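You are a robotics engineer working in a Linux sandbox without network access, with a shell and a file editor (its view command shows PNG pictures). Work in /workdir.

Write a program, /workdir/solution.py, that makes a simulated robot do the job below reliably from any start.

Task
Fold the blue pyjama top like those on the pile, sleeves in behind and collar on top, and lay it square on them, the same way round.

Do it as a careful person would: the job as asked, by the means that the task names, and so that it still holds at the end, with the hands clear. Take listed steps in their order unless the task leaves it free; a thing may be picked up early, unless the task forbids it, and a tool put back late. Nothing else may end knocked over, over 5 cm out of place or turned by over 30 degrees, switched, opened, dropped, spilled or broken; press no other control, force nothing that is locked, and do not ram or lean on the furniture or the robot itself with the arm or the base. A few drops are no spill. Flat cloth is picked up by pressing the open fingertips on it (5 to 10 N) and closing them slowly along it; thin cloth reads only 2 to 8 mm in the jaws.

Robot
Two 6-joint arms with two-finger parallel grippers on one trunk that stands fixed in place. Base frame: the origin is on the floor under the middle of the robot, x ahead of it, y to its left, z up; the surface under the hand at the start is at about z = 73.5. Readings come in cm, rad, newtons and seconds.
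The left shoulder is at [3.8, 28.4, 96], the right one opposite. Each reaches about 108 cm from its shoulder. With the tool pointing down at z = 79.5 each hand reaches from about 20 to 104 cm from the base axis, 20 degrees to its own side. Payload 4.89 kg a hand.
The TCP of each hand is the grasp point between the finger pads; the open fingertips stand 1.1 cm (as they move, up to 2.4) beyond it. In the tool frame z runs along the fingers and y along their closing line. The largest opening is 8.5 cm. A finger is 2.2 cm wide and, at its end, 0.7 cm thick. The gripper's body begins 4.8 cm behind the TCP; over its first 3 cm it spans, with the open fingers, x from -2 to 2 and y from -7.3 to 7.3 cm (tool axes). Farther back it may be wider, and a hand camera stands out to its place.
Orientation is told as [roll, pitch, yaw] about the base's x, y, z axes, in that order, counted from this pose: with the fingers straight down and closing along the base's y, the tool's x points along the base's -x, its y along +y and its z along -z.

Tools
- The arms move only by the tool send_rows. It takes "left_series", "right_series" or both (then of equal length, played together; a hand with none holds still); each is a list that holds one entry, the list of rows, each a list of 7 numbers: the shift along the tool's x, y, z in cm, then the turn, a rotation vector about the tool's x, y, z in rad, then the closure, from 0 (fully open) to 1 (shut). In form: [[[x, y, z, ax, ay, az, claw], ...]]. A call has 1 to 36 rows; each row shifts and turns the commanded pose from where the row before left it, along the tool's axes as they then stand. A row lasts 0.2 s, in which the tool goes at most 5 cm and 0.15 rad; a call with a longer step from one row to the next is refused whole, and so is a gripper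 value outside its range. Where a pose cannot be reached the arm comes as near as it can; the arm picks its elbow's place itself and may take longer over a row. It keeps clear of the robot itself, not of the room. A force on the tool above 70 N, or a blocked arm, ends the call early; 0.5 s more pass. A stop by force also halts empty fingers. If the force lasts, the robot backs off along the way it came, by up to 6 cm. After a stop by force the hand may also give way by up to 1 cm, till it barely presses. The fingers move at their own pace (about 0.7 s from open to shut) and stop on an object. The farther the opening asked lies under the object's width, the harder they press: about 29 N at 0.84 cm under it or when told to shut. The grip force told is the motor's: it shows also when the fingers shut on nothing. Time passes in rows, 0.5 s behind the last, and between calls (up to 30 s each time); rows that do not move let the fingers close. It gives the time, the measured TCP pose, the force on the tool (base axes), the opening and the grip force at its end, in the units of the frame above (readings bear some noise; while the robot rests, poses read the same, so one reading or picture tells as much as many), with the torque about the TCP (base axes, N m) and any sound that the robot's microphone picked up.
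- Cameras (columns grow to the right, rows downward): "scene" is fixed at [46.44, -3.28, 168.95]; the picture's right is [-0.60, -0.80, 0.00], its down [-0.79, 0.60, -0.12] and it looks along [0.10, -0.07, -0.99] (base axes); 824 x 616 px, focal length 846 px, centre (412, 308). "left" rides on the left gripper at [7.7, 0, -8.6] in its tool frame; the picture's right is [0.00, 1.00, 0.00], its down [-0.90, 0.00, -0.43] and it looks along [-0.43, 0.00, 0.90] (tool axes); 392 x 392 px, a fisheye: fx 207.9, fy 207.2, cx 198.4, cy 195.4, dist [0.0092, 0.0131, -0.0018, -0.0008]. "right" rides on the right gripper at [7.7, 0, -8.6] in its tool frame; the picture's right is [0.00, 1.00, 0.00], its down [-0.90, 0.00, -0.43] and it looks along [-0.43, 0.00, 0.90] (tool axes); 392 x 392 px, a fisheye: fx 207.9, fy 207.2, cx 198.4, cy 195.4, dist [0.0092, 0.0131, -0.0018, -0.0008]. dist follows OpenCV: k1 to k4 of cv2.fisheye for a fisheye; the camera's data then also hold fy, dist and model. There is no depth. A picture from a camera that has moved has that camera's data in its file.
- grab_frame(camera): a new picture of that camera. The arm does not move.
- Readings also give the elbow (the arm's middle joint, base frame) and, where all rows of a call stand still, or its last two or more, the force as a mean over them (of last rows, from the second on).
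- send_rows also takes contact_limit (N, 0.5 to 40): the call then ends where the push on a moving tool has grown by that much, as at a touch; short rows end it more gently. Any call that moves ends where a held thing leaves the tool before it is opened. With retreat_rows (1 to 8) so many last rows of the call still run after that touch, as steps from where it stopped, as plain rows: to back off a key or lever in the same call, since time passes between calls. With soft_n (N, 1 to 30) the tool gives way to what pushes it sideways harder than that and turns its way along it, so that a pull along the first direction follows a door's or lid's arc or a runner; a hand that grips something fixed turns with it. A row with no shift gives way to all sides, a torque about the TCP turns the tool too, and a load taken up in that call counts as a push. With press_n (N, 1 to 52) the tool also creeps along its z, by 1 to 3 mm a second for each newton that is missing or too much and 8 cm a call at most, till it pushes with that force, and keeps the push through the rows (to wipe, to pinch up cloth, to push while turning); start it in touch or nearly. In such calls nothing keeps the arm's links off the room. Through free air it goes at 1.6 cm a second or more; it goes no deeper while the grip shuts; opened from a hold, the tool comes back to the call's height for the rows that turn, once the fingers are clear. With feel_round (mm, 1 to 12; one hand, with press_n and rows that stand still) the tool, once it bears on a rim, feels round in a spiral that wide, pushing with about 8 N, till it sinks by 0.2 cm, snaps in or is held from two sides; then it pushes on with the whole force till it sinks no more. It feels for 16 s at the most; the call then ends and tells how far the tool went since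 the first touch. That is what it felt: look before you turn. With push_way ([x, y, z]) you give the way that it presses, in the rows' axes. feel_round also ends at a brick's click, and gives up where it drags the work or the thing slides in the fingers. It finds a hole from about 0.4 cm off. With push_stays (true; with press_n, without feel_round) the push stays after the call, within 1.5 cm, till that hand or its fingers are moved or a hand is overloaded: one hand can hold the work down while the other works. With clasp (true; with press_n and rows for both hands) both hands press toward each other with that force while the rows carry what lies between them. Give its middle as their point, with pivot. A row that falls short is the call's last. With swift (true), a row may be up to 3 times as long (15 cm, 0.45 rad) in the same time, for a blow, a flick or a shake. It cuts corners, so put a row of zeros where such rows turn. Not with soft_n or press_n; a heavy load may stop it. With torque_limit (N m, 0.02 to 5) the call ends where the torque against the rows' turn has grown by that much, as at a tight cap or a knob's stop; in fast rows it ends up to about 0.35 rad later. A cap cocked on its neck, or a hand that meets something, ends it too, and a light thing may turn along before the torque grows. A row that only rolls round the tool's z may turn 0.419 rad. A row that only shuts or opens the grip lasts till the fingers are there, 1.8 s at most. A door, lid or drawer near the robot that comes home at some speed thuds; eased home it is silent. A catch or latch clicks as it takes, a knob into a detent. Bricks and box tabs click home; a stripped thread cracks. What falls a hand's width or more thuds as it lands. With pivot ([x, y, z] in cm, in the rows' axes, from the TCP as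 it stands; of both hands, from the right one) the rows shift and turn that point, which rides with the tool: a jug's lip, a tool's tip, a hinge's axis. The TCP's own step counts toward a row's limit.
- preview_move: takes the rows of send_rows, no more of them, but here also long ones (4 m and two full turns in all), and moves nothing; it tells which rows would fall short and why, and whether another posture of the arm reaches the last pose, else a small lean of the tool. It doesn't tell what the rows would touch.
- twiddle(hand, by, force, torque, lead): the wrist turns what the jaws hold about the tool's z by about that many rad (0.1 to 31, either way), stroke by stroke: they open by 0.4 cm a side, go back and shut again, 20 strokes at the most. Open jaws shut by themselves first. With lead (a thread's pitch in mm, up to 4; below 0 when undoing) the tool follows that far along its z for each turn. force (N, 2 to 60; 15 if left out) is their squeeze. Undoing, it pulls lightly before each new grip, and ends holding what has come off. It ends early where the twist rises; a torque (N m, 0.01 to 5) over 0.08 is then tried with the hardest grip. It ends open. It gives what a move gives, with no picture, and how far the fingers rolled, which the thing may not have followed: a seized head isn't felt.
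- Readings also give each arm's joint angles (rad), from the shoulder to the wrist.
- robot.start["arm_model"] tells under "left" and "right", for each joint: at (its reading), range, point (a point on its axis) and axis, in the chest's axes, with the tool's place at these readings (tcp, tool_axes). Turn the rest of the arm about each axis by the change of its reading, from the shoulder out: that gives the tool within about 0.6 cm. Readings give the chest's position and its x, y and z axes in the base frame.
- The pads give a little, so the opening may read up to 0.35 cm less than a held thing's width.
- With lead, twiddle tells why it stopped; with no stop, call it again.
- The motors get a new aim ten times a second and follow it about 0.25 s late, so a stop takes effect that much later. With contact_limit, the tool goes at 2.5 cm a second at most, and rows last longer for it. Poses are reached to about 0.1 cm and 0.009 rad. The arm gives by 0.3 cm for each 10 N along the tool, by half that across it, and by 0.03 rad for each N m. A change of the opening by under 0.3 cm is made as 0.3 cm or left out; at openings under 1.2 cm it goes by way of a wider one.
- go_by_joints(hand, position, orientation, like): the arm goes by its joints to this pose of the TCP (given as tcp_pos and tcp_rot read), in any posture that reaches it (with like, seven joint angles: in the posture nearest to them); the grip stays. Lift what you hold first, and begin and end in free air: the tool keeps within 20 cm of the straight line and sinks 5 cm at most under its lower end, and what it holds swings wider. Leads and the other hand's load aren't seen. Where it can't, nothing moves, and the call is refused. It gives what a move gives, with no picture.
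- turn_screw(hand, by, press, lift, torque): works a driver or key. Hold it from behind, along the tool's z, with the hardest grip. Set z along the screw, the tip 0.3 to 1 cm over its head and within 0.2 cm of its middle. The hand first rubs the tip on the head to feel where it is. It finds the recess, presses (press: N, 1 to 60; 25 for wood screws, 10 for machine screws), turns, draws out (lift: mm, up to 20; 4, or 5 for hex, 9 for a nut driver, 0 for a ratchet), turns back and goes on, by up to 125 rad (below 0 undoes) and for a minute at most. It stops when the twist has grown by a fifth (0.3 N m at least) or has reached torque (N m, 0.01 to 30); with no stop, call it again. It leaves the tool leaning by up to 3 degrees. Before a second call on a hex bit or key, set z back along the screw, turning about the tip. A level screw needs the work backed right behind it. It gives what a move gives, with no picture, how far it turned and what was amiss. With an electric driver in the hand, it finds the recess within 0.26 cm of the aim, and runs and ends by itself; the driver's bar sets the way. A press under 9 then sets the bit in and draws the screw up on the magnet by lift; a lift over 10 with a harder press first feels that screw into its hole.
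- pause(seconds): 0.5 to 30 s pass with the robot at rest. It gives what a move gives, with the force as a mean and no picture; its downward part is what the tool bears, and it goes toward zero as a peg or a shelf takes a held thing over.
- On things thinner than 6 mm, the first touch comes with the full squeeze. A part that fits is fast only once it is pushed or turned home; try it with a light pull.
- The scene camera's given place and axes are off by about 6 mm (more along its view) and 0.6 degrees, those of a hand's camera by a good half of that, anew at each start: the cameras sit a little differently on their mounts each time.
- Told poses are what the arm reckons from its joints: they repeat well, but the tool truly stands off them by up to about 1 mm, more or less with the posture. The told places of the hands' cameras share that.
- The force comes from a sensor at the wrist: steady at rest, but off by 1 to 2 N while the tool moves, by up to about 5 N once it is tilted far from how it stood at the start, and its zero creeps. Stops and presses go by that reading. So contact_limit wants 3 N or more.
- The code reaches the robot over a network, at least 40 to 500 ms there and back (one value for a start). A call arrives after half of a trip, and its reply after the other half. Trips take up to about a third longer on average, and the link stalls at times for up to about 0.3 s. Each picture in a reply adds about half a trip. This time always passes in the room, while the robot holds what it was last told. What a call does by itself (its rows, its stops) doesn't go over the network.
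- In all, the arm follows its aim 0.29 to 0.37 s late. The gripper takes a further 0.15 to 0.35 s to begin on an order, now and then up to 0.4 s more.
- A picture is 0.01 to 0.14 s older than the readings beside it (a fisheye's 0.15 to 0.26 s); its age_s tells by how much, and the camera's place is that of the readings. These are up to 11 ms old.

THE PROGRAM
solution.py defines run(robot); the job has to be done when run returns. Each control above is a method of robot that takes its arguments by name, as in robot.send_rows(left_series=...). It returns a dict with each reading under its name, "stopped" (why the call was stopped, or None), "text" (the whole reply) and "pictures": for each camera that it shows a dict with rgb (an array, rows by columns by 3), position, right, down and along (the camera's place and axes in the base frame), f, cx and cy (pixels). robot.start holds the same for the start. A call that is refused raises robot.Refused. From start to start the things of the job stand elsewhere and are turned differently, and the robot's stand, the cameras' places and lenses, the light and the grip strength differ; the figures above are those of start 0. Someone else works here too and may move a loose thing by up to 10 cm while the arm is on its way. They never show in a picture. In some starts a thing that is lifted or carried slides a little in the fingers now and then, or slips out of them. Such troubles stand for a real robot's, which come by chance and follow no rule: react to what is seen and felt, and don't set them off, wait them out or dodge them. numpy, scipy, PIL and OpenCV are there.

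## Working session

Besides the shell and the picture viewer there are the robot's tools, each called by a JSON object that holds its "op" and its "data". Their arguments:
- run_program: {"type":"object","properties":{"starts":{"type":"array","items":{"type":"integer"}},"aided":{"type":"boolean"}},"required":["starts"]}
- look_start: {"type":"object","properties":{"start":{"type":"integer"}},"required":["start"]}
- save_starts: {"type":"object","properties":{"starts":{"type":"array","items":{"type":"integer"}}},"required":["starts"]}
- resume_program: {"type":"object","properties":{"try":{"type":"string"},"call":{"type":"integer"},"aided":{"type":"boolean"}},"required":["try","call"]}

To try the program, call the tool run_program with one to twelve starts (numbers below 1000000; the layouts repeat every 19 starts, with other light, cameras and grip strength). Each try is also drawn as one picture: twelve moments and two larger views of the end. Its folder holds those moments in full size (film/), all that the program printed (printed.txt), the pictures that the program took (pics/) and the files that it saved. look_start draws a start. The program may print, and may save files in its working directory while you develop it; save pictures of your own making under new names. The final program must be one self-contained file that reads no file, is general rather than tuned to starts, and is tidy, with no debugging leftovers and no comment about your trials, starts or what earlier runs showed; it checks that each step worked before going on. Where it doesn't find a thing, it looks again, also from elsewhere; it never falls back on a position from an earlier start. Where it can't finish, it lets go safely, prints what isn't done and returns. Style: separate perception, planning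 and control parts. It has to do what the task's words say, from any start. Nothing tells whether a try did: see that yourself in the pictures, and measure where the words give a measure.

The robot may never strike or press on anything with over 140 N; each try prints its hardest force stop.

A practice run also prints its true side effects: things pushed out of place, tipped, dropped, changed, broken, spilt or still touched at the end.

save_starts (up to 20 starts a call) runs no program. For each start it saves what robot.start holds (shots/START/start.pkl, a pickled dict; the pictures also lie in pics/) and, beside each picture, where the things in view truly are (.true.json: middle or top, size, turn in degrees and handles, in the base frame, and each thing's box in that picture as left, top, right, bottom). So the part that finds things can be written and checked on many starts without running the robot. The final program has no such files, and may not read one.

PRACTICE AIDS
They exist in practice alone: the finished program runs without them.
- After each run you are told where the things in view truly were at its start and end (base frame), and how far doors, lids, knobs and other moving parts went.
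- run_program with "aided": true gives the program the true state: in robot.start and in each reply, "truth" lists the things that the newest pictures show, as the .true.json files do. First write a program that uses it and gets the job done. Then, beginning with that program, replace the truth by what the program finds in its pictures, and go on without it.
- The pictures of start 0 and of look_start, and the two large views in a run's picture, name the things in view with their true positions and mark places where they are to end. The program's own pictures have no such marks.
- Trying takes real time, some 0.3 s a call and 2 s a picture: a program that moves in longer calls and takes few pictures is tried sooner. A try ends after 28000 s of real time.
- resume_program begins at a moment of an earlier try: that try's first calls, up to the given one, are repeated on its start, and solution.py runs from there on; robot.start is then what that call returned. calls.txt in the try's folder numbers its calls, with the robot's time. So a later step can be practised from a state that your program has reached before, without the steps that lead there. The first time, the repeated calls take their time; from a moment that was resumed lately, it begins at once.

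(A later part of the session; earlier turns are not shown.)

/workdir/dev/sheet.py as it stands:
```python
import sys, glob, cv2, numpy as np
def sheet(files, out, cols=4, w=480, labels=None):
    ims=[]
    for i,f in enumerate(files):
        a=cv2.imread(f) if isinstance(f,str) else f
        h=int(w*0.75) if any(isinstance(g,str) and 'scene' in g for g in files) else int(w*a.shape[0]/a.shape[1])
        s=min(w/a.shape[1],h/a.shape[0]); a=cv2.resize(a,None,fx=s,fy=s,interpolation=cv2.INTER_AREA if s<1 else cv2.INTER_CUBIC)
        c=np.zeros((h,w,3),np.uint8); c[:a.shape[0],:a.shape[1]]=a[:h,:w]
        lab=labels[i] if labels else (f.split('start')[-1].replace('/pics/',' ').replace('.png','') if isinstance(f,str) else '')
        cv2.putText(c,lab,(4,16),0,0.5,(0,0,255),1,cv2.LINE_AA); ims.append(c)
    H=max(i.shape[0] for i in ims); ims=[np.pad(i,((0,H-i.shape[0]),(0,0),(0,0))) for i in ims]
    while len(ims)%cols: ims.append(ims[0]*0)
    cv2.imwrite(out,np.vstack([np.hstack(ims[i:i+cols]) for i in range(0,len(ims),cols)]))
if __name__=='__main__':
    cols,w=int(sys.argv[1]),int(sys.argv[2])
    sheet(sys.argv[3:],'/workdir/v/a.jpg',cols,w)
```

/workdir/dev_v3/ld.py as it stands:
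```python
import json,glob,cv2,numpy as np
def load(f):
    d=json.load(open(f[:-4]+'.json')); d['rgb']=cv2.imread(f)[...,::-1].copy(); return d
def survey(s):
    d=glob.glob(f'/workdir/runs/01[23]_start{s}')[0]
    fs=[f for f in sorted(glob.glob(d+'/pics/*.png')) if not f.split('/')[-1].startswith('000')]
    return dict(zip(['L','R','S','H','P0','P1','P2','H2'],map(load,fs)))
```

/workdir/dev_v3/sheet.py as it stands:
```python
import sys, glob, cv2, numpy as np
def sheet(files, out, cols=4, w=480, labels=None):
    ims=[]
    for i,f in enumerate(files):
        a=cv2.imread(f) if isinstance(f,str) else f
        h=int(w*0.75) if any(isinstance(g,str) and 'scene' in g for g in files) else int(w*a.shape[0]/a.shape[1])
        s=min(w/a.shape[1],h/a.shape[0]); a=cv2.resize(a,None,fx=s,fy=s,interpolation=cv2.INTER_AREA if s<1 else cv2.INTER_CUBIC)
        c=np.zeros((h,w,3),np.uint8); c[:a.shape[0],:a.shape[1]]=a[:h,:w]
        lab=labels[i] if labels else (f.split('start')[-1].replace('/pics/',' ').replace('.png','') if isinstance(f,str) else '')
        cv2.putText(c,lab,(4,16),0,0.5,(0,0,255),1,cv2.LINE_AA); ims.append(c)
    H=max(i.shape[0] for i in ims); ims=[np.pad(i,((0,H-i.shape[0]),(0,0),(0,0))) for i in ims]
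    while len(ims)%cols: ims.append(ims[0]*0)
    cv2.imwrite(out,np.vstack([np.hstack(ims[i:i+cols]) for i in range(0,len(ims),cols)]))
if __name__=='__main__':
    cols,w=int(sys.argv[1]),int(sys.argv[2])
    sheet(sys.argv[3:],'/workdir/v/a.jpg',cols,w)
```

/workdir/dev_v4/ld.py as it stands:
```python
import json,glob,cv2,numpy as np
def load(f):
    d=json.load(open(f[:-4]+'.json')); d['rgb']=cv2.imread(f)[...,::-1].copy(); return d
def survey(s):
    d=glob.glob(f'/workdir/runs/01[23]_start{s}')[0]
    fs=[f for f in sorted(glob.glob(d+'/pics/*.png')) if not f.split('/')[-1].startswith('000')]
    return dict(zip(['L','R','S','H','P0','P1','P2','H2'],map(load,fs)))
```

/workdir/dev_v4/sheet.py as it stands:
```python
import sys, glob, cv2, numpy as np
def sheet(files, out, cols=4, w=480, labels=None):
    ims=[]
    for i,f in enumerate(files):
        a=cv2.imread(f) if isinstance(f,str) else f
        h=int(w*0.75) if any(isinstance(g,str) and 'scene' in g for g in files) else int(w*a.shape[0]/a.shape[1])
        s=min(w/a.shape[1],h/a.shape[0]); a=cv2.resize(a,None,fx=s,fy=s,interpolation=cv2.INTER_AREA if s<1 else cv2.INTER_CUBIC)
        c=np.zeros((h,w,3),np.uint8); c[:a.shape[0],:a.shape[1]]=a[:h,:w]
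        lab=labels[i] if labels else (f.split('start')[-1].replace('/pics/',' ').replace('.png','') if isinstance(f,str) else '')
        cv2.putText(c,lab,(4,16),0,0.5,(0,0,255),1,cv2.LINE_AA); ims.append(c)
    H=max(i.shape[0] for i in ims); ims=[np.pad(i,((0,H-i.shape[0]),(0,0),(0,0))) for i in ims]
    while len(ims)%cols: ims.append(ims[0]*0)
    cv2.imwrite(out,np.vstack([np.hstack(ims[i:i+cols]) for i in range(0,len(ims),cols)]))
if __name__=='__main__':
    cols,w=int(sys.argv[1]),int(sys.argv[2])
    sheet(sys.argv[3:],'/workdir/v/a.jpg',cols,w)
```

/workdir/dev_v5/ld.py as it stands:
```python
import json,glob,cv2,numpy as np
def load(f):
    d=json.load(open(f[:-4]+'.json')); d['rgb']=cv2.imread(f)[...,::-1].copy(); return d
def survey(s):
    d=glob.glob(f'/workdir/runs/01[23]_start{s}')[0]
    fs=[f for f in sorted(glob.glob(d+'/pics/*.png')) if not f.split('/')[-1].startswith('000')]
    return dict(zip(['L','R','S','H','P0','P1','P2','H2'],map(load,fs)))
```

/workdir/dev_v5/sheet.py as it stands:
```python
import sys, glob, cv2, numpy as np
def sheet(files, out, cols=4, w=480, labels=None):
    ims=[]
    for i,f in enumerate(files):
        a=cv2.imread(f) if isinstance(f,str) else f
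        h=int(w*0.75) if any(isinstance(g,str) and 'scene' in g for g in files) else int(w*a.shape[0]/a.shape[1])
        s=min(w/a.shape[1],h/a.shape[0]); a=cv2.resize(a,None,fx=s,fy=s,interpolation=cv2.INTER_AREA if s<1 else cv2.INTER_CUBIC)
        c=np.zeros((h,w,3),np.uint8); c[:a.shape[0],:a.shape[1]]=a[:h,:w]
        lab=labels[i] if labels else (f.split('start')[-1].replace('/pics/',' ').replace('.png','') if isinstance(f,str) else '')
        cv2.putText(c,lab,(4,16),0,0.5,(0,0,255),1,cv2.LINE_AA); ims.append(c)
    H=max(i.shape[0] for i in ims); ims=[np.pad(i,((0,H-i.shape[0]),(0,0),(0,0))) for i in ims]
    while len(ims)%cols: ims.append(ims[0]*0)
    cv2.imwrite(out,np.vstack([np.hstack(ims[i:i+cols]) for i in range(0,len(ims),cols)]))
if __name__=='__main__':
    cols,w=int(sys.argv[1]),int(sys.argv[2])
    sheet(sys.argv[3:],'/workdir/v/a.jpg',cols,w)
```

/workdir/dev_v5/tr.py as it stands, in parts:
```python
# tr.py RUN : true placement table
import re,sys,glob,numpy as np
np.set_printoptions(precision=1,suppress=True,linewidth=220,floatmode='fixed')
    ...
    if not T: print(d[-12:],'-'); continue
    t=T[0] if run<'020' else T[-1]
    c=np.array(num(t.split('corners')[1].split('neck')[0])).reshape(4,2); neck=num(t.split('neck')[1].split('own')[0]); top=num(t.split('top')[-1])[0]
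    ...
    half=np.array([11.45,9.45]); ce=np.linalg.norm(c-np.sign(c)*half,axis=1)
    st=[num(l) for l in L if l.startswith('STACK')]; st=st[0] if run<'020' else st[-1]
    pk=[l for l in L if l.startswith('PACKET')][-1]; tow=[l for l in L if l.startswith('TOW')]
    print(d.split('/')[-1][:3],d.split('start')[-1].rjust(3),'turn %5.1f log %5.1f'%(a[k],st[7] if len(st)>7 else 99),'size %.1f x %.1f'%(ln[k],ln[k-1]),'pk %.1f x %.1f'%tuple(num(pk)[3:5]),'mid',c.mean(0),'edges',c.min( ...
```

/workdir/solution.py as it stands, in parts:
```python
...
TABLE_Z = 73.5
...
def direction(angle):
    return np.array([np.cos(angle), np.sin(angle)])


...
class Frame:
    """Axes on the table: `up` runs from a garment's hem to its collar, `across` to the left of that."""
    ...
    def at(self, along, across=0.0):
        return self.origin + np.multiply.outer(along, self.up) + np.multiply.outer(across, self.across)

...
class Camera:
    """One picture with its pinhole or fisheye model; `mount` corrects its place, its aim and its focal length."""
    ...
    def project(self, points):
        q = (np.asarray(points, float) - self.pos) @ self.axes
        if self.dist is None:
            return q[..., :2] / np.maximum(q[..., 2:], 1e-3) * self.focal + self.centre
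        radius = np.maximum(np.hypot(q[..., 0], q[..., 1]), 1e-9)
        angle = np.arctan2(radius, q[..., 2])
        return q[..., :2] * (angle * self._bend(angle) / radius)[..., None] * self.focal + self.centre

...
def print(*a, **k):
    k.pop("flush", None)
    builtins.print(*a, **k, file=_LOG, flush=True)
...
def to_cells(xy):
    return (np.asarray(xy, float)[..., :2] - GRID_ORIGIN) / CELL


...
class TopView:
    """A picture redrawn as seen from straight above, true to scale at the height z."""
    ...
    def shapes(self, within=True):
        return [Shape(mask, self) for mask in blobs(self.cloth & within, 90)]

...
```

View /workdir/v/b.jpg

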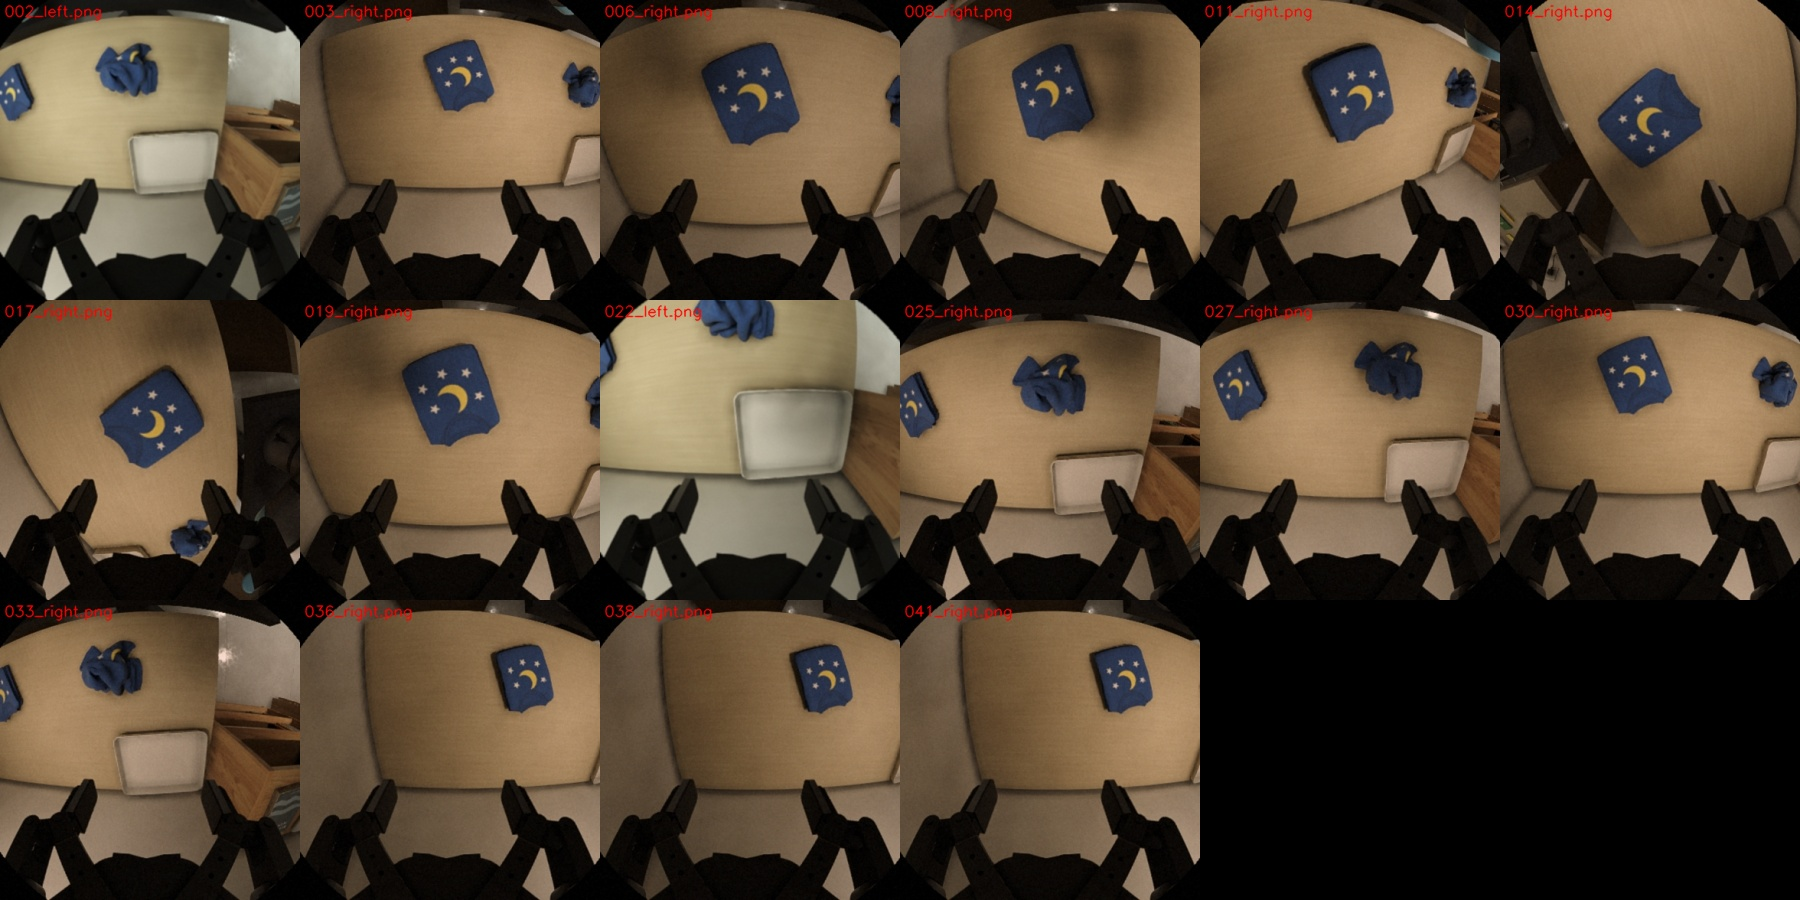

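```bash
cd /workdir/dev; cat > w1.py <<'EOF'
import sys,glob,cv2,numpy as np,os
from ld import *
from sheet import sheet
os.makedirs('/tmp/sm_start70',exist_ok=True); os.chdir('/tmp/sm_start70')
G={}; exec(open('/workdir/solution.py').read(),G); globals().update({k:G[k] for k in 'TopView Camera TABLE_Z to_cells'.split()})
ims=[];labs=[]
for f in ['025_right','027_right','033_right','019_right']:
    v=TopView(Camera(load(f'/workdir/runs/021_start52/pics/{f}.png')),73.8)
    sh=v.shapes(); print(f,[(round(s.area),s.centre.round(1)) for s in sh])
    c=np.round(to_cells((39,-3) if f!='019_right' else (41,-55))).astype(int); sl=np.s_[c[0]-90:c[0]+90,c[1]-90:c[1]+90]
    im=np.clip(v.image[sl][...,::-1]*1.8,0,255).astype(np.uint8); ims+=[im,np.dstack([v.blue[sl]*255]*3).astype(np.uint8)]; labs+=[f,'']
    print(' cloth',np.median(v.image[v.cloth],0),'table',np.median(v.image[sl][:10].reshape(-1,3),0))
sheet(ims,'/workdir/v/b.jpg',4,360,labs)
# colour stats over all runs
for d in sorted(glob.glob('/workdir/runs/0[12][901]_start*')):
    out=[]
    for f in sorted(glob.glob(d+'/pics/00[23]_*.png')):
        v=TopView(Camera(load(f)),75.0); 
        if not v.cloth.any(): continue
        ar=G['grown'](v.cloth,8)&~G['grown'](v.cloth,4)&v.seen
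        c,t=np.median(v.image[v.blue],0),np.median(v.image[ar],0)
        out.append('%s cloth %s tab %s b-r %.2f / %.2f'%(f[-9:-4],c.astype(int),t.astype(int),(c[2]-c[0])/(c[2]+c[0]),(t[2]-t[0])/(t[2]+t[0])))
    print(d[-11:],*out)
EOF
python3 w1.py | cut -c1-170
```

```text
025_right [(353, array([ 41.9, -56.9])), (208, array([40.1, -3.8]))]
 cloth [47. 54. 74.] table [111.  86.  56.]
027_right [(396, array([ 41.3, -57.2])), (131, array([40.7, -0.6]))]
 cloth [43. 51. 70.] table [101.  78.  50.]
033_right [(153, array([39.3, -6.6])), (151, array([ 44. , -53.5]))]
 cloth [37. 45. 65.] table [118.  92.  60.]
019_right [(405, array([ 41.7, -55.3]))]
 cloth [43. 52. 74.] table [142. 113.  76.]
/010_start1
010_start13
010_start16
/010_start2
010_start21
010_start22
/010_start3
010_start32
/010_start5
010_start51
010_start70
/010_start9
011_start13
011_start16
/011_start2
011_start21
011_start22
011_start24
/011_start3
011_start32
/011_start5
011_start51
011_start70
/011_start9
/019_start0 _left cloth [ 60  88 142] tab [189 184 167] b-r 0.41 / -0.06 right cloth [ 57  84 139] tab [187 177 158] b-r 0.42 / -0.08
/019_start1 _left cloth [34 46 71] tab [145 131 101] b-r 0.35 / -0.18 right cloth [45 63 98] tab [176 161 125] b-r 0.37 / -0.17
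019_start10 _left cloth [ 64  93 135] tab [202 194 163] b-r 0.36 / -0.11 right cloth [ 53  77 114] tab [177 163 132] b-r 0.37 / -0.15
019_start13 _left cloth [ 48  69 107] tab [167 159 134] b-r 0.38 / -0.11 right cloth [40 57 91] tab [159 142 115] b-r 0.39 / -0.16
019_start15 _left cloth [ 52  72 120] tab [200 190 167] b-r 0.40 / -0.09 right cloth [ 43  66 113] tab [149 143 126] b-r 0.45 / -0.08
019_start18 _left cloth [35 47 67] tab [158 142 104] b-r 0.31 / -0.21 right cloth [42 58 83] tab [158 143 105] b-r 0.33 / -0.20
/019_start2 _left cloth [45 60 91] tab [157 140 110] b-r 0.34 / -0.18 right cloth [42 58 92] tab [153 139 108] b-r 0.37 / -0.17
/019_start4 _left cloth [43 60 91] tab [176 165 131] b-r 0.36 / -0.15 right cloth [47 63 96] tab [174 154 117] b-r 0.34 / -0.20
/019_start5 _left cloth [ 67  89 127] tab [187 174 148] b-r 0.31 / -0.12 right cloth [ 50  69 107] tab [176 159 128] b-r 0.36 / -0.16
/019_start6 _left cloth [37 51 78] tab [148 132 101] b-r 0.36 / -0.19 right cloth [34 48 76] tab [142 128  98] b-r 0.38 / -0.18
/019_start7 _left cloth [45 62 92] tab [184 172 137] b-r 0.34 / -0.15 right cloth [44 62 98] tab [157 143 116] b-r 0.38 / -0.15
/019_start8 _left cloth [44 61 94] tab [178 169 139] b-r 0.36 / -0.12 right cloth [ 46  71 110] tab [163 155 127] b-r 0.41 / -0.12
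020_start22 _left cloth [ 66  91 126] tab [199 181 145] b-r 0.31 / -0.16 right cloth [ 71  96 132] tab [207 182 141] b-r 0.30 / -0.19
020_start27 _left cloth [ 48  67 107] tab [185 175 152] b-r 0.38 / -0.10 right cloth [ 44  66 102] tab [168 159 127] b-r 0.40 / -0.14
020_start28 _left cloth [ 48  67 100] tab [169 158 124] b-r 0.35 / -0.15 right cloth [34 50 81] tab [131 122  96] b-r 0.41 / -0.15
020_start29 _left cloth [ 43  64 101] tab [156 150 124] b-r 0.40 / -0.11 right cloth [ 48  73 116] tab [171 164 133] b-r 0.41 / -0.12
020_start30 _left cloth [49 60 87] tab [178 151 113] b-r 0.28 / -0.22 right cloth [37 51 83] tab [145 127  99] b-r 0.38 / -0.19
020_start31 _left cloth [38 51 81] tab [138 125  98] b-r 0.36 / -0.17 right cloth [28 41 69] tab [115 104  82] b-r 0.42 / -0.17
020_start33 _left cloth [ 67  92 139] tab [206 188 159] b-r 0.35 / -0.13 right cloth [ 62  88 141] tab [204 189 162] b-r 0.39 / -0.11
020_start34 _left cloth [39 53 85] tab [152 139 116] b-r 0.37 / -0.13 right cloth [ 53  80 127] tab [179 169 142] b-r 0.41 / -0.12
020_start35 _left cloth [49 64 87] tab [169 149 106] b-r 0.27 / -0.23 right cloth [44 62 90] tab [155 139 100] b-r 0.34 / -0.22
020_start36 _left cloth [ 78 106 145] tab [226 210 170] b-r 0.30 / -0.14 right cloth [ 60  92 135] tab [194 189 157] b-r 0.38 / -0.11
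020_start37 _left cloth [47 61 93] tab [192 173 141] b-r 0.33 / -0.15 right cloth [ 48  65 100] tab [176 158 128] b-r 0.35 / -0.16
020_start38 _left cloth [ 64  84 122] tab [202 177 143] b-r 0.31 / -0.17 right cloth [ 64  85 129] tab [213 185 149] b-r 0.34 / -0.18
021_start42 _left cloth [40 56 80] tab [163 152 113] b-r 0.33 / -0.18 right cloth [47 66 95] tab [182 164 121] b-r 0.34 / -0.20
021_start45 _left cloth [ 61  85 128] tab [227 215 183] b-r 0.35 / -0.11 right cloth [ 45  66 107] tab [158 150 124] b-r 0.41 / -0.12
021_start47 _left cloth [38 52 79] tab [141 130  99] b-r 0.35 / -0.17 right cloth [37 54 86] tab [139 128  99] b-r 0.40 / -0.17
021_start48 _left cloth [40 53 83] tab [145 129 102] b-r 0.35 / -0.17 right cloth [42 60 99] tab [154 141 116] b-r 0.40 / -0.14
021_start52 _left cloth [ 54  72 104] tab [178 162 121] b-r 0.32 / -0.19 right cloth [44 54 78] tab [159 127  88] b-r 0.28 / -0.29
021_start53 _left cloth [ 81 107 145] tab [243 226 186] b-r 0.28 / -0.13 right cloth [ 58  84 119] tab [184 170 132] b-r 0.34 / -0.16
021_start54 _left cloth [ 65  85 121] tab [204 182 143] b-r 0.30 / -0.18 right cloth [ 54  70 105] tab [183 154 116] b-r 0.32 / -0.22
021_start57 _left cloth [ 56  77 114] tab [186 172 136] b-r 0.34 / -0.16 right cloth [40 58 91] tab [138 128 102] b-r 0.39 / -0.15
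021_start58 _left cloth [43 55 76] tab [169 145 107] b-r 0.28 / -0.22 right cloth [ 52  70 101] tab [185 166 125] b-r 0.32 / -0.19
021_start69 _left cloth [ 57  83 131] tab [181 175 152] b-r 0.39 / -0.09 right cloth [ 57  86 139] tab [183 175 152] b-r 0.42 / -0.09
021_start74 _left cloth [52 64 92] tab [170 145 112] b-r 0.28 / -0.21 right cloth [49 65 98] tab [177 156 120] b-r 0.33 / -0.19
021_start75 _left cloth [36 49 75] tab [162 149 119] b-r 0.35 / -0.15 right cloth [ 54  76 111] tab [186 171 137] b-r 0.35 / -0.15
```

View /workdir/v/b.jpg

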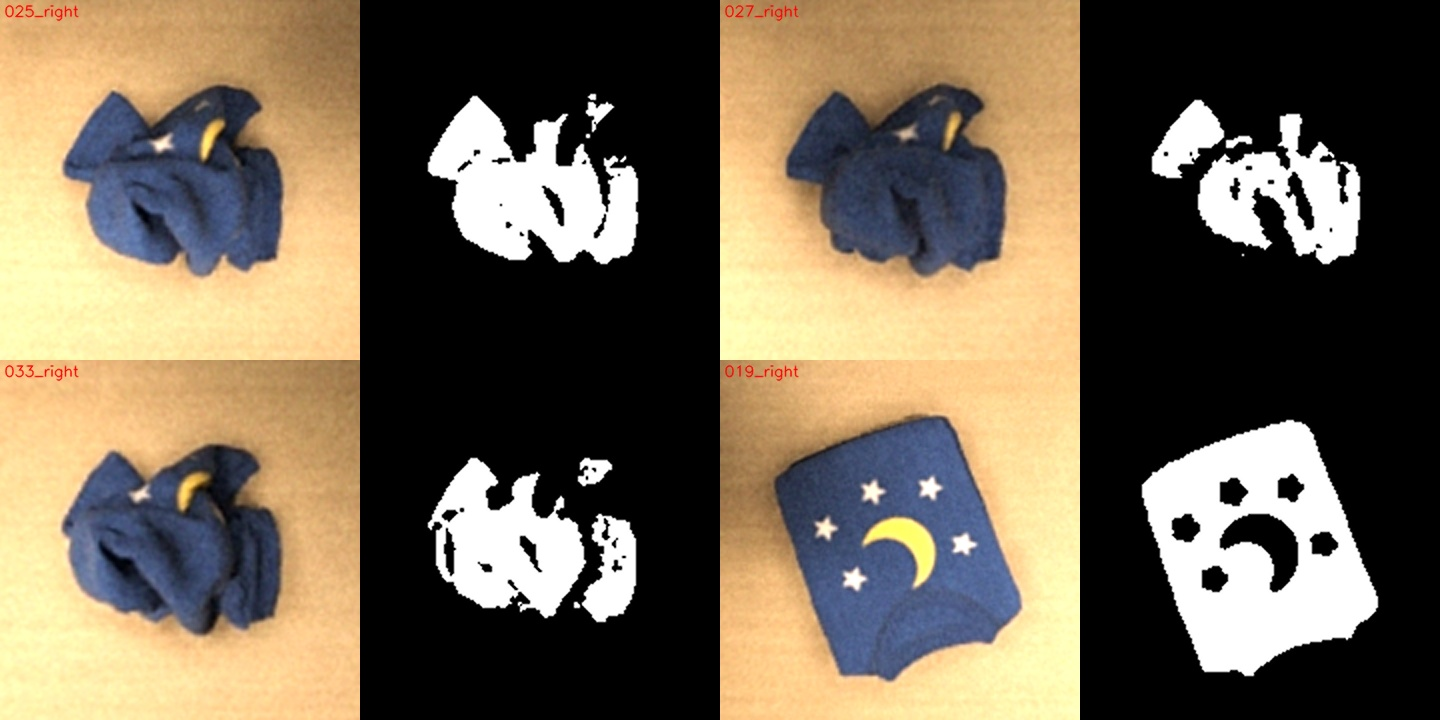

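```bash
cd /workdir/dev; sed -i "s/t=T\[0\] if run<'020' else T\[-1\]/K=0 if os.environ.get('FIRST') else -1; t=T[K]/; s/st=st\[0\] if run<'020' else st\[-1\]/st=st[K]/; s/^import re,sys/import os,re,sys/; s/,tow\[-1\]\[4:\] if tow else '')/,'pile',np.array(num(t.split('corners')[0])[:2]),'n',len(T))/" tr.py; echo FIRST; FIRST=1 python3 tr.py 020 021; for s in 58 42 45 47 48 69 53 54 74 75; do echo == $s; grep -E "^(MID|STACK|NUDGE|Try|Start|Not|PACKET|STRIP)" ../runs/021_start$s/log.txt | grep -v NUDGE | cut -c1-170; done
```

```text
FIRST
020  22 turn  -3.3 log  -0.6 size 20.9 x 17.8 pk 23.4 x 18.4 mid [-0.5  0.6] edges [0.3 0.3] [-1.2  0.5] corner 1.9 neck [11.1  0.5] top 81.2 pile [ 0.0 -0.1] n 1
020  27 turn   5.7 log   4.5 size 21.9 x 19.3 pk 23.8 x 19.0 mid [-0.7  1.0] edges [-1.1 -0.1] [-0.1  1.9] corner 3.2 neck [10.7  2.3] top 81.0 pile [0.0 0.0] n 1
020  28 turn  10.8 log  10.0 size 21.6 x 19.0 pk 24.5 x 19.5 mid [-1.7  1.8] edges [-2.9 -0.1] [-0.2  3.9] corner 6.4 neck [9.9 4.2] top 81.0 pile [-0.1  0.1] n 1
020  29 turn   1.8 log   7.1 size 20.7 x 16.5 pk 22.9 x 18.8 mid [-1.1  1.6] edges [-1.1  1.8] [-0.8  3.1] corner 5.2 neck [10.2  2.7] top 80.9 pile [-0.1 -0.1] n 1
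020  30 turn  -2.1 log  -0.4 size 21.4 x 18.6 pk 24.0 x 18.8 mid [-0.3  0.7] edges [0.4 0.3] [-0.6  0.8] corner 1.9 neck [11.3  0.9] top 81.4 pile [-0.1 -0.1] n 1
020  31 turn   6.4 log   5.6 size 20.2 x 19.0 pk 21.5 x 18.7 mid [0.2 1.5] edges [0.7 0.6] [-0.4  1.9] corner 2.9 neck [11.8  1.8] top 81.2 pile [-0.5 -0.2] n 1
020  33 turn  11.2 log   7.7 size 22.3 x 18.1 pk 20.5 x 18.8 mid [0.6 2.2] edges [-0.0  1.0] [1.3 2.6] corner 5.5 neck [12.6  2.0] top 81.0 pile [0.1 0.0] n 1
020  34 turn  -0.3 log  -4.8 size 22.8 x 18.7 pk 24.5 x 19.4 mid [-0.5  0.6] edges [-0.2  0.7] [-0.3  0.6] corner 1.5 neck [11.5  0.2] top 81.2 pile [-0.1  0.0] n 1
020  35 turn  10.6 log  10.5 size 20.2 x 17.9 pk 23.0 x 18.5 mid [-1.7  2.2] edges [-2.4  0.8] [-1.1  4.4] corner 6.8 neck [9.0 4.7] top 80.8 pile [ 0.0 -0.2] n 1
020  36 turn   9.2 log   3.8 size 22.3 x 17.6 pk 24.1 x 19.0 mid [-0.4  1.6] edges [-1.0  0.7] [0.1 2.3] corner 4.3 neck [11.4  3.1] top 81.1 pile [-0.0  0.0] n 1
020  37 turn   3.1 log   2.8 size 21.9 x 19.0 pk 24.2 x 18.5 mid [-0.9  0.8] edges [-0.8  0.2] [-0.6  1.4] corner 3.0 neck [10.6  1.4] top 80.7 pile [ 0.2 -0.1] n 1
020  38 turn  12.5 log  -1.1 size 24.0 x 18.2 pk 24.5 x 19.0 mid [-0.2  2.2] edges [-0.4  0.8] [1.2 2.2] corner 6.1 neck [11.0  1.4] top 81.7 pile [-0.1 -0.5] n 1
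021  42 turn   3.2 log   3.4 size 20.7 x 18.6 pk 23.1 x 18.4 mid [-1.3  0.8] edges [-1.4  0.6] [-1.0  1.0] corner 4.3 neck [10.2  1.4] top 81.0 pile [-0.2 -0.2] n 1
021  45 turn   5.7 log   8.6 size 22.2 x 17.0 pk 24.4 x 18.4 mid [-1.8  1.7] edges [-2.6  1.1] [-0.6  3.5] corner 5.5 neck [10.6  2.2] top 81.0 pile [-0.1 -0.1] n 3
021  47 turn  -1.3 log  -1.6 size 21.5 x 18.1 pk 23.2 x 18.6 mid [-0.8  0.1] edges [-0.3  0.2] [-1.1 -0.1] corner 2.1 neck [10.4 -0.3] top 81.3 pile [-0.0  0.0] n 1
021  48 turn   3.1 log   4.8 size 20.8 x 18.6 pk 23.2 x 18.2 mid [-1.4  0.9] edges [-1.8  0.5] [-1.3  1.5] corner 3.7 neck [9.8 0.6] top 81.3 pile [ 0.1 -0.1] n 3
/021_start52 -
021  53 turn   7.1 log   7.5 size 20.4 x 19.0 pk 22.7 x 18.6 mid [-1.2  0.9] edges [-2.2 -0.4] [-0.5  2.6] corner 5.1 neck [10.3  0.9] top 81.0 pile [0.1 0.0] n 3
021  54 turn  -2.0 log   1.9 size 20.3 x 19.4 pk 23.0 x 19.3 mid [-1.1  0.7] edges [-0.3 -0.3] [-1.9  1.9] corner 3.5 neck [10.2  0.3] top 81.4 pile [-0.0 -0.2] n 2
021  57 turn   5.2 log   3.4 size 22.4 x 18.3 pk 23.9 x 18.4 mid [-1.6  1.7] edges [-2.3  1.1] [-0.3  2.4] corner 4.7 neck [10.3  2.0] top 80.8 pile [-0.0 -0.5] n 2
021  58 turn   3.7 log   5.6 size 20.4 x 17.7 pk 22.9 x 18.6 mid [-1.8  0.6] edges [-1.9  0.1] [-1.9  1.9] corner 4.4 neck [9.7 2.3] top 80.8 pile [-0.1 -0.0] n 2
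021  69 turn   0.9 log   2.0 size 21.3 x 19.2 pk 23.4 x 19.6 mid [-0.8  0.9] edges [-0.5  0.4] [-0.6  1.9] corner 3.4 neck [10.9 -0.3] top 81.1 pile [ 0.1 -0.1] n 3
021  74 turn   1.2 log   2.5 size 20.9 x 18.4 pk 23.1 x 19.5 mid [-1.4  0.8] edges [-0.9  0.6] [-1.5  1.5] corner 3.9 neck [10.2  0.9] top 80.7 pile [ 0.0 -0.0] n 1
021  75 turn  -1.7 log  -3.9 size 21.9 x 18.3 pk 24.3 x 19.3 mid [-1.2  0.3] edges [-0.9  0.1] [-1.3  0.2] corner 2.1 neck [10.4 -0.8] top 80.9 pile [ 0.1 -0.2] n 1
== 58
STRIP [ 30.22 -26.52] 0.06 L 43.5 w 18.4
PACKET [ 53.74 -25.38] -3.09 L 22.9 w 18.6 marks [10.39  0.47] []
MID [8.86 6.82] neck [21.35 11.39] 73.7 corners [21.31  1.26] [18.64 19.77] [ 0.51 17.26] [12.1   3.88]
MID [0.18 0.19] neck [16.42  7.99] 73.7 corners [ 2.42 -1.57] [16.57 -2.1 ] [14.97 16.67] [-5.1  11.63]
STACK union [-13.19  -9.76] [10.82 11.38] ('miss 2.3', array([-1.29, -0.06]), 'turn 5.6') over 2.0
STACK union [-11.57  -8.74] [11.93 10.55] ('miss 0.9', array([0.46, 0.68]), 'turn -1.0') over 1.2
== 42
STRIP [ 22.72 -16.55] -0.05 L 43.9 w 18.0
PACKET [ 50.58 -18.02] 3.13 L 23.1 w 18.4 marks [10.45  0.1 ] []
MID [9.4  7.62] neck [22.9  9.4] 73.7 corners [17.26  0.41] [24.5   4.78] [17.93 18.61] [ 3.02 20.17]
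MID [0.13 0.43] neck [17.38  6.23] 73.7 corners [ 2.45 -1.44] [17.43 -1.88] [14.46 15.19] [-5.1  11.69]
STACK union [-12.89  -9.55] [10.98 11.17] ('miss 1.6', array([-0.99,  0.01]), 'turn 3.4') over 1.8
== 45
STRIP [ 28.13 -24.6 ] -0.05 L 43.5 w 18.6
PACKET [ 53.09 -25.84] 3.09 L 24.4 w 18.4 marks [11.66  0.11] []
MID [8.93 6.23] neck [22.92 13.04] 73.7 corners [15.04  1.63] [25.7   8.11] [17.83 22.65] [-0.56 14.5 ]
MID [-0.18  0.04] neck [17.73  7.87] 73.7 corners [ 1.49 -1.72] [18.46  0.75] [14.14 18.32] [-6.1  10.77]
STACK union [-13.83  -9.41] [11.72 12.25] ('miss 2.5', array([-0.88,  0.52]), 'turn 8.6') over 2.9
STACK union [-13.79  -9.49] [11.68 11.27] ('miss 1.5', array([-0.25, -0.12]), 'turn 6.3') over 2.5
STACK union [-12.83  -8.92] [12.48 11.27] ('miss 1.5', array([0.91, 0.85]), 'turn 3.0') over 1.9
== 47
STRIP [ 28.32 -24.92] 0.09 L 43.2 w 18.3
PACKET [ 50.19 -23.1 ] -3.08 L 23.2 w 18.6 marks [10.77 -0.14] []
MID [9.3  6.01] neck [21.06 13.02] 73.7 corners [10.47  5.71] [24.34  4.93] [16.39 21.2 ] [-1.59 14.39]
MID [ 0.46 -0.23] neck [16.99  6.29] 73.7 corners [17.07 -2.28] [16.15 15.98] [-3.62 12.49] [ 1.34 -0.94]
STACK union [-12.    -9.72] [11.22 10.68] ('miss 1.3', array([-0.65, -1.02]), 'turn -1.6') over 1.3
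== 48
STRIP [ 21.8 -16.6] -0.03 L 42.8 w 18.2
PACKET [ 50.14 -18.04] 3.10 L 23.2 w 18.2 marks [10.65 -0.45] []
MID [9.86 7.06] neck [23.    9.04] 73.7 corners [22.73  0.63] [21.26 19.91] [ 1.9  17.72] [15.4   2.33]
MID [0.27 0.17] neck [17.05  4.61] 73.7 corners [16.24 -3.62] [16.92 15.39] [-4.23 12.09] [ 2.87 -1.69]
STACK union [-13.53  -9.19] [10.79 11.64] ('miss 1.9', array([-1.11,  0.44]), 'turn 4.8') over 2.3
STACK union [-13.09  -9.73] [10.61 11.28] ('miss 1.6', array([-0.16, -1.07]), 'turn 2.4') over 2.0
STACK union [-12.55  -9.1 ] [11.06 11.55] ('miss 0.9', array([0.31, 0.34]), 'turn 2.9') over 2.2
== 69
STRIP [ 39.4  -11.93] -0.03 L 43.9 w 19.2
PACKET [ 65.08 -12.17] 3.12 L 23.4 w 19.6 marks [11.03 -0.88] []
MID [8.99 7.28] neck [22.98  8.32] 73.7 corners [13.13  1.91] [21.06 -0.18] [22.23 19.52] [ 2.49 19.78]
MID [-0.21  0.01] neck [17.41  4.67] 73.7 corners [ 1.29 -1.16] [17.93 -0.25] [16.13 16.95] [-4.26 12.2 ]
STACK union [-12.48 -10.16] [11.9  11.75] ('miss 0.8', array([-0.46, -0.43]), 'turn 2.0') over 2.3
STACK union [-11.71  -9.05] [12.47 12.04] ('miss 0.8', array([0.67, 0.62]), 'turn -1.0') over 2.6
STACK union [-12.82 -10.44] [11.14 11.2 ] ('miss 0.8', array([-0.72, -0.71]), 'turn -0.4') over 1.7
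== 53
STRIP [ 37.71 -14.87] -0.05 L 43.6 w 18.6
PACKET [ 63.56 -15.36] 3.12 L 22.7 w 18.6 marks [10.26 -0.16] []
MID [9.7 5.9] neck [18.8  16.55] 73.7 corners [15.48  5.05] [23.78 10.1 ] [10.23 23.32] [-3.11  9.01]
MID [ 0.84 -0.33] neck [16.75  7.76] 73.7 corners [ 3.3  -2.14] [18.15 -0.04] [12.65 18.37] [-6.56  9.97]
STACK union [-13.23  -9.98] [11.42 11.55] ('miss 1.8', array([-0.47,  0.15]), 'turn 7.5') over 2.3
STACK union [-11.25  -9.06] [12.27 11.55] ('miss 1.3', array([1.06, 1.  ]), 'turn -1.5') over 2.3
STACK union [-12.41 -10.18] [10.87 10.44] ('miss 0.6', array([-0.31, -0.43]), 'turn -0.8') over 1.2
== 54
STRIP [ 29.78 -27.3 ] 0.06 L 42.2 w 19.4
PACKET [ 54.51 -26.31] -3.11 L 23.0 w 19.3 marks [10.68  0.42] []
MID [8.77 6.69] neck [21.83 10.68] 73.7 corners [21.72  0.98] [19.8  21.09] [ 0.16 17.23] [13.54  2.89]
MID [0.11 0.04] neck [17.  6.] 73.7 corners [ 2.47 -1.97] [16.17 -3.26] [15.85 17.04] [-4.31 12.33]
STACK union [-11.94 -10.43] [11.19 11.57] ('miss 1.0', array([-0.71, -0.47]), 'turn 1.9') over 2.2
STACK union [-11.52  -9.45] [11.88 11.83] ('miss 1.0', array([0.3 , 0.72]), 'turn -1.2') over 2.5
== 74
STRIP [ 39.92 -17.51] 0.14 L 43.1 w 18.6
PACKET [ 63.14 -12.71] -2.94 L 23.1 w 19.5 marks [10.34 -0.04] []
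MID [8.44 6.68] neck [21.51 11.05] 73.7 corners [17.33  0.57] [23.81  6.24] [18.54 20.04] [-0.07 17.38]
MID [ 0.01 -0.01] neck [16.16  7.13] 73.7 corners [ 2.01 -1.65] [16.92 -1.65] [14.58 16.67] [-4.96 12.28]
STACK union [-12.45  -9.89] [11.12 11.16] ('miss 1.3', array([-0.87, -0.27]), 'turn 2.5') over 1.8
== 75
STRIP [ 37.56 -22.82] -0.03 L 44.0 w 18.6
PACKET [ 62.23 -21.47] -3.04 L 24.3 w 19.3 marks [11.8  -0.72] []
MID [8.77 5.7 ] neck [22.3  11.79] 73.8 corners [16.1   2.17] [23.78  3.25] [17.16 20.97] [-1.85 12.9 ]
MID [ 0.15 -0.77] neck [17.35  5.04] 74.1 corners [ 0.38 -1.17] [17.   -2.88] [16.21 15.65] [-5.1  10.97]
STACK union [-12.37 -10.33] [11.64 10.51] ('miss 1.7', array([-0.07, -0.88]), 'turn -3.9') over 1.1
```

```bash
cd /workdir/dev; for s in 57 45 47 53 75 69 58 42 48 54 74; do echo == $s; python3 - $s <<'EOF'
import sys,re
L=open(f'/workdir/runs/021_start{sys.argv[1]}/log.txt').read().split('\n')
i=max(k for k,l in enumerate(L) if l.startswith('STRIP')); j=max(k for k,l in enumerate(L) if l.startswith('PACKET'))
out=[]
for l in L[i:j]:
    if l.startswith('  mv'):
        g=re.findall(r' g([\d.]+)',l); out.append(('P' if 'press' in l else '')+'/'.join(g)+('!' if 'SHORT' in l else ''))
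    elif l.startswith('PLAN'): out.append(l[5:])
print(*out)
EOF
done
```

```text
== 57
twists 1 cost 14.00 twists 5 cost 0.90 4.52/4.55 4.52/4.55 P4.55/4.63 P4.55/4.6 P0.6/0.81 0.47/0.73 0.47/0.73 0.47/0.68 1.79/1.79 1.79/1.77 8.53/8.53
== 45
twists 1 cost inf twists 5 cost 2.51 4.59/4.59 4.59/4.59 P4.65/4.71 P0.43/0.68 0.37/0.59 0.37/0.59 0.37/0.47 1.77/1.8 1.77/1.8 8.53/8.53
== 47
twists 1 cost 1.37 4.63/4.56 4.63/4.56 P4.68/4.63 P4.68/4.63 P0.67/1.13 0.48/0.67 0.48/0.67 0.48/0.67 1.8/1.8 1.8/1.75 8.52/8.52
== 53
twists 1 cost inf twists 5 cost 1.37 4.64/4.6 4.64/4.6 P4.64/4.64 P4.64/4.6 P0.84/0.36 0.32/0.36 0.32/0.36 0.32/0.36 1.84/1.76 1.84/1.76 8.53/8.53
== 75
twists 1 cost inf twists 5 cost 2.96 4.59/4.55 4.59/4.55 P4.65/4.59 P4.65/4.59 P0.2/0.53 0.2/0.56 0.2/0.56 0.2/0.56 1.82/1.75 1.82/1.75 8.51/8.51
== 69
twists 1 cost 3.88 4.59/4.59 4.59/4.59 P4.62/4.59 P4.62/4.59 P0.37/0.61 0.37/0.48 0.37/0.48 0.37/0.44 1.84/1.84 1.84/1.84 8.53/8.53
== 58
twists 1 cost 1.17 4.07/4.07 4.07/4.07 P4.16/4.11 P0.68/0.35 0.59/0.35 0.59/0.35 0.48/0.33 1.76/1.85 1.76/1.85 8.51/8.51
== 42
twists 1 cost 9.45 twists 5 cost 1.37 4.15/4.13 4.15/4.13 P4.15/4.13 P4.15/4.13 P0.48/0.53 0.48/0.41 0.48/0.41 0.43/0.41 1.75/1.8 1.75/1.8 8.52/8.47
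== 48
twists 1 cost 0.69 4.09/4.09 4.09/4.09 P4.09/4.12 P4.09/4.12 P0.72/0.43 0.68/0.43 0.68/0.43 0.65/0.43 1.84/1.84 1.84/1.8 8.51/8.51
== 54
twists 1 cost 1.18 4.07/4.07 4.07/4.07 P4.11/4.11 P0.59/0.33 0.48/0.33 0.48/0.33 0.48/0.33 1.78/1.85 1.78/1.85 8.51/8.51
== 74
twists 1 cost 0.35 4.12/4.12 4.12/4.12 P4.16/4.2 P0.56/0.44 0.56/0.4 0.56/0.4 0.52/0.4 1.84/1.8 1.84/1.8 8.52/8.48
```

```bash
cd /workdir/dev; ls ../runs/021_start74/film; python3 -c "
import cv2
a=cv2.imread('/workdir/runs/021_start74/film.png'); print(a.shape)"
```

```text
00_0s.png
01_25s.png
02_47s.png
03_68s.png
04_88s.png
05_112s.png
06_139s.png
07_182s.png
08_219s.png
09_269s.png
10_317s.png
11_354s.png
(1000, 1280, 3)
```

View /workdir/runs/021_start74/film.png

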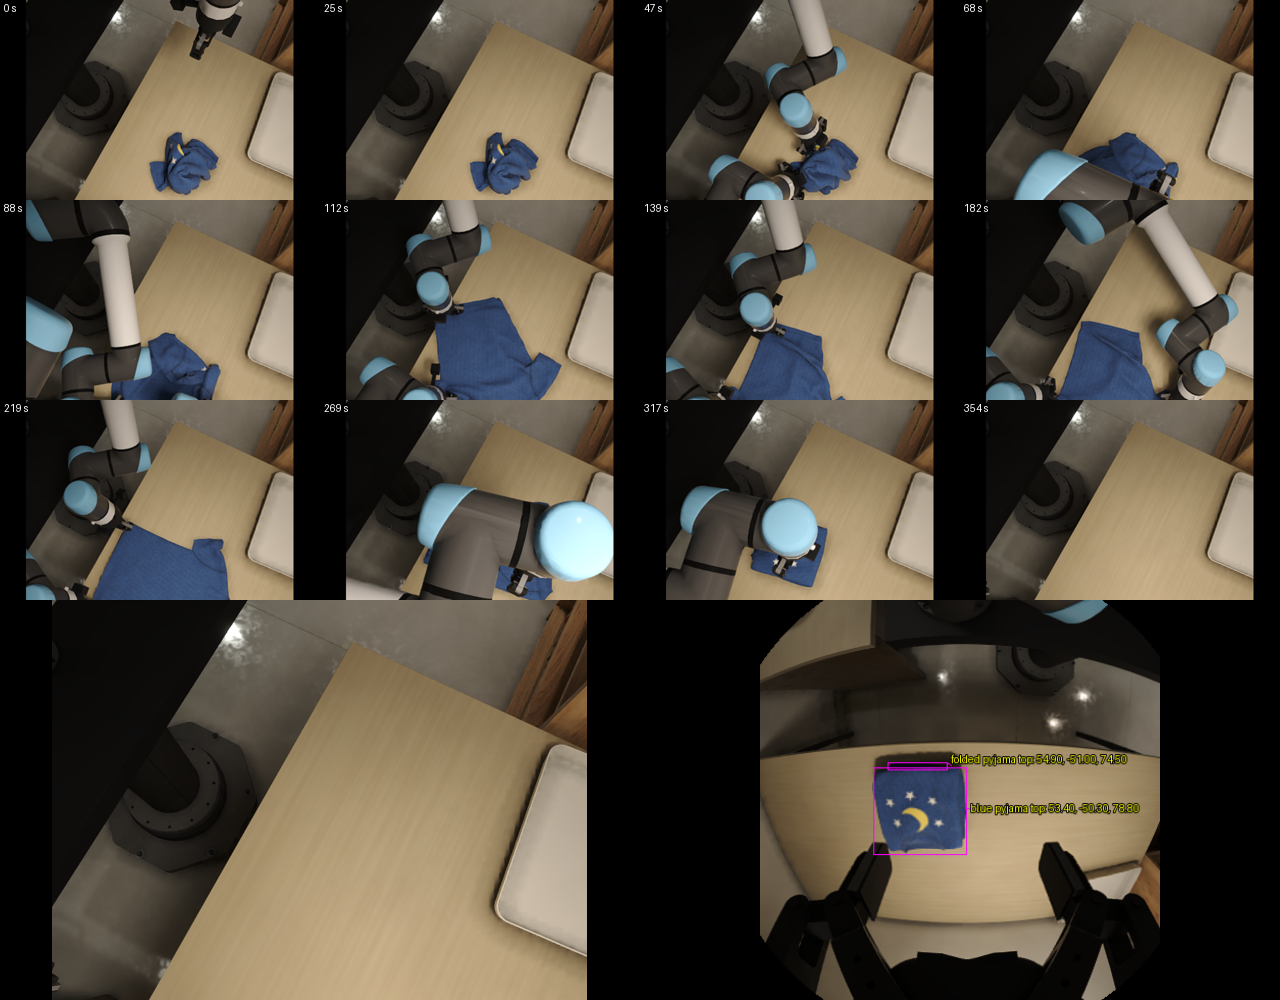

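```bash
cd /workdir/dev; cat > w2.py <<'EOF'
# w2.py RUN "starts" [last]: placements, turned into the pile's frame, with the true top item drawn
import sys,cv2,numpy as np,os,pickle,re
from sheet import sheet
os.makedirs('/tmp/sm_start70',exist_ok=True); os.chdir('/tmp/sm_start70')
G={}; exec(open('/workdir/solution.py').read(),G); globals().update({k:G[k] for k in 'Frame Camera direction'.split()})
num=lambda l:[float(x) for x in re.findall(r'-?\d+\.?\d*(?:e-?\d+)?',l)]
run=sys.argv[1]; ims,labs=[],[]
for s in sys.argv[2].split():
    d=f'/workdir/runs/{run}_start{s}/'; v=0; got=[]
    for l in open(d+'log.txt'):
        if l.startswith('VIEW'): v=int(l.split()[1])
        if l.startswith('MOUNT'): m=np.array(num(l)[1:8])/[1,1,1,57,57,57,100]
        if l.startswith('PILE'): p=num(l)
        if l.startswith('STACK'): got.append(v)
    if not got: continue
    v=got[-1 if len(sys.argv)>3 else 0]
    F=Frame(p[6:8],direction(np.radians(p[9]+90))) if len(p)>9 and p[8]>76 else Frame(p[:2],direction(np.radians(p[2])))
    cam=Camera(pickle.load(open(d+f'cam_{v}.pkl','rb')),m); k=15; n=16
    a,b=np.meshgrid(np.arange(n*k,-n*k,-1)/k,np.arange(n*k,-n*k,-1)/k,indexing='ij')
    uv=cam.project(np.dstack([F.at(a,b),np.full(a.shape,78.7)])).astype(np.float32)
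    im=cv2.remap(cam.rgb,uv[...,0],uv[...,1],cv2.INTER_CUBIC)[...,::-1].astype(float)
    im=np.clip((im/np.median(im[200:280,100:380,0]))**1.1*175,0,255).astype(np.uint8).copy()
    for g,c in ((0,(0,255,0)),(2.5,(0,0,255))):
        for sa in (-1,1):
            for sb in (-1,1):
                q=np.array([n-sb*(9.45+g),n-sa*(11.45+g)])*k
                for e in ((sb*30,0),(0,sa*30)): cv2.line(im,tuple(q.astype(int)),tuple((q+e).astype(int)),c,1)
    ims.append(im); labs.append(f'{s}/{v}')
sheet(ims,'/workdir/v/a.jpg',4,470,labs)
EOF
python3 w2.py 021 "58 48 54 74 69 47 42 75 45 53 57"
```

```text
(no output)
```

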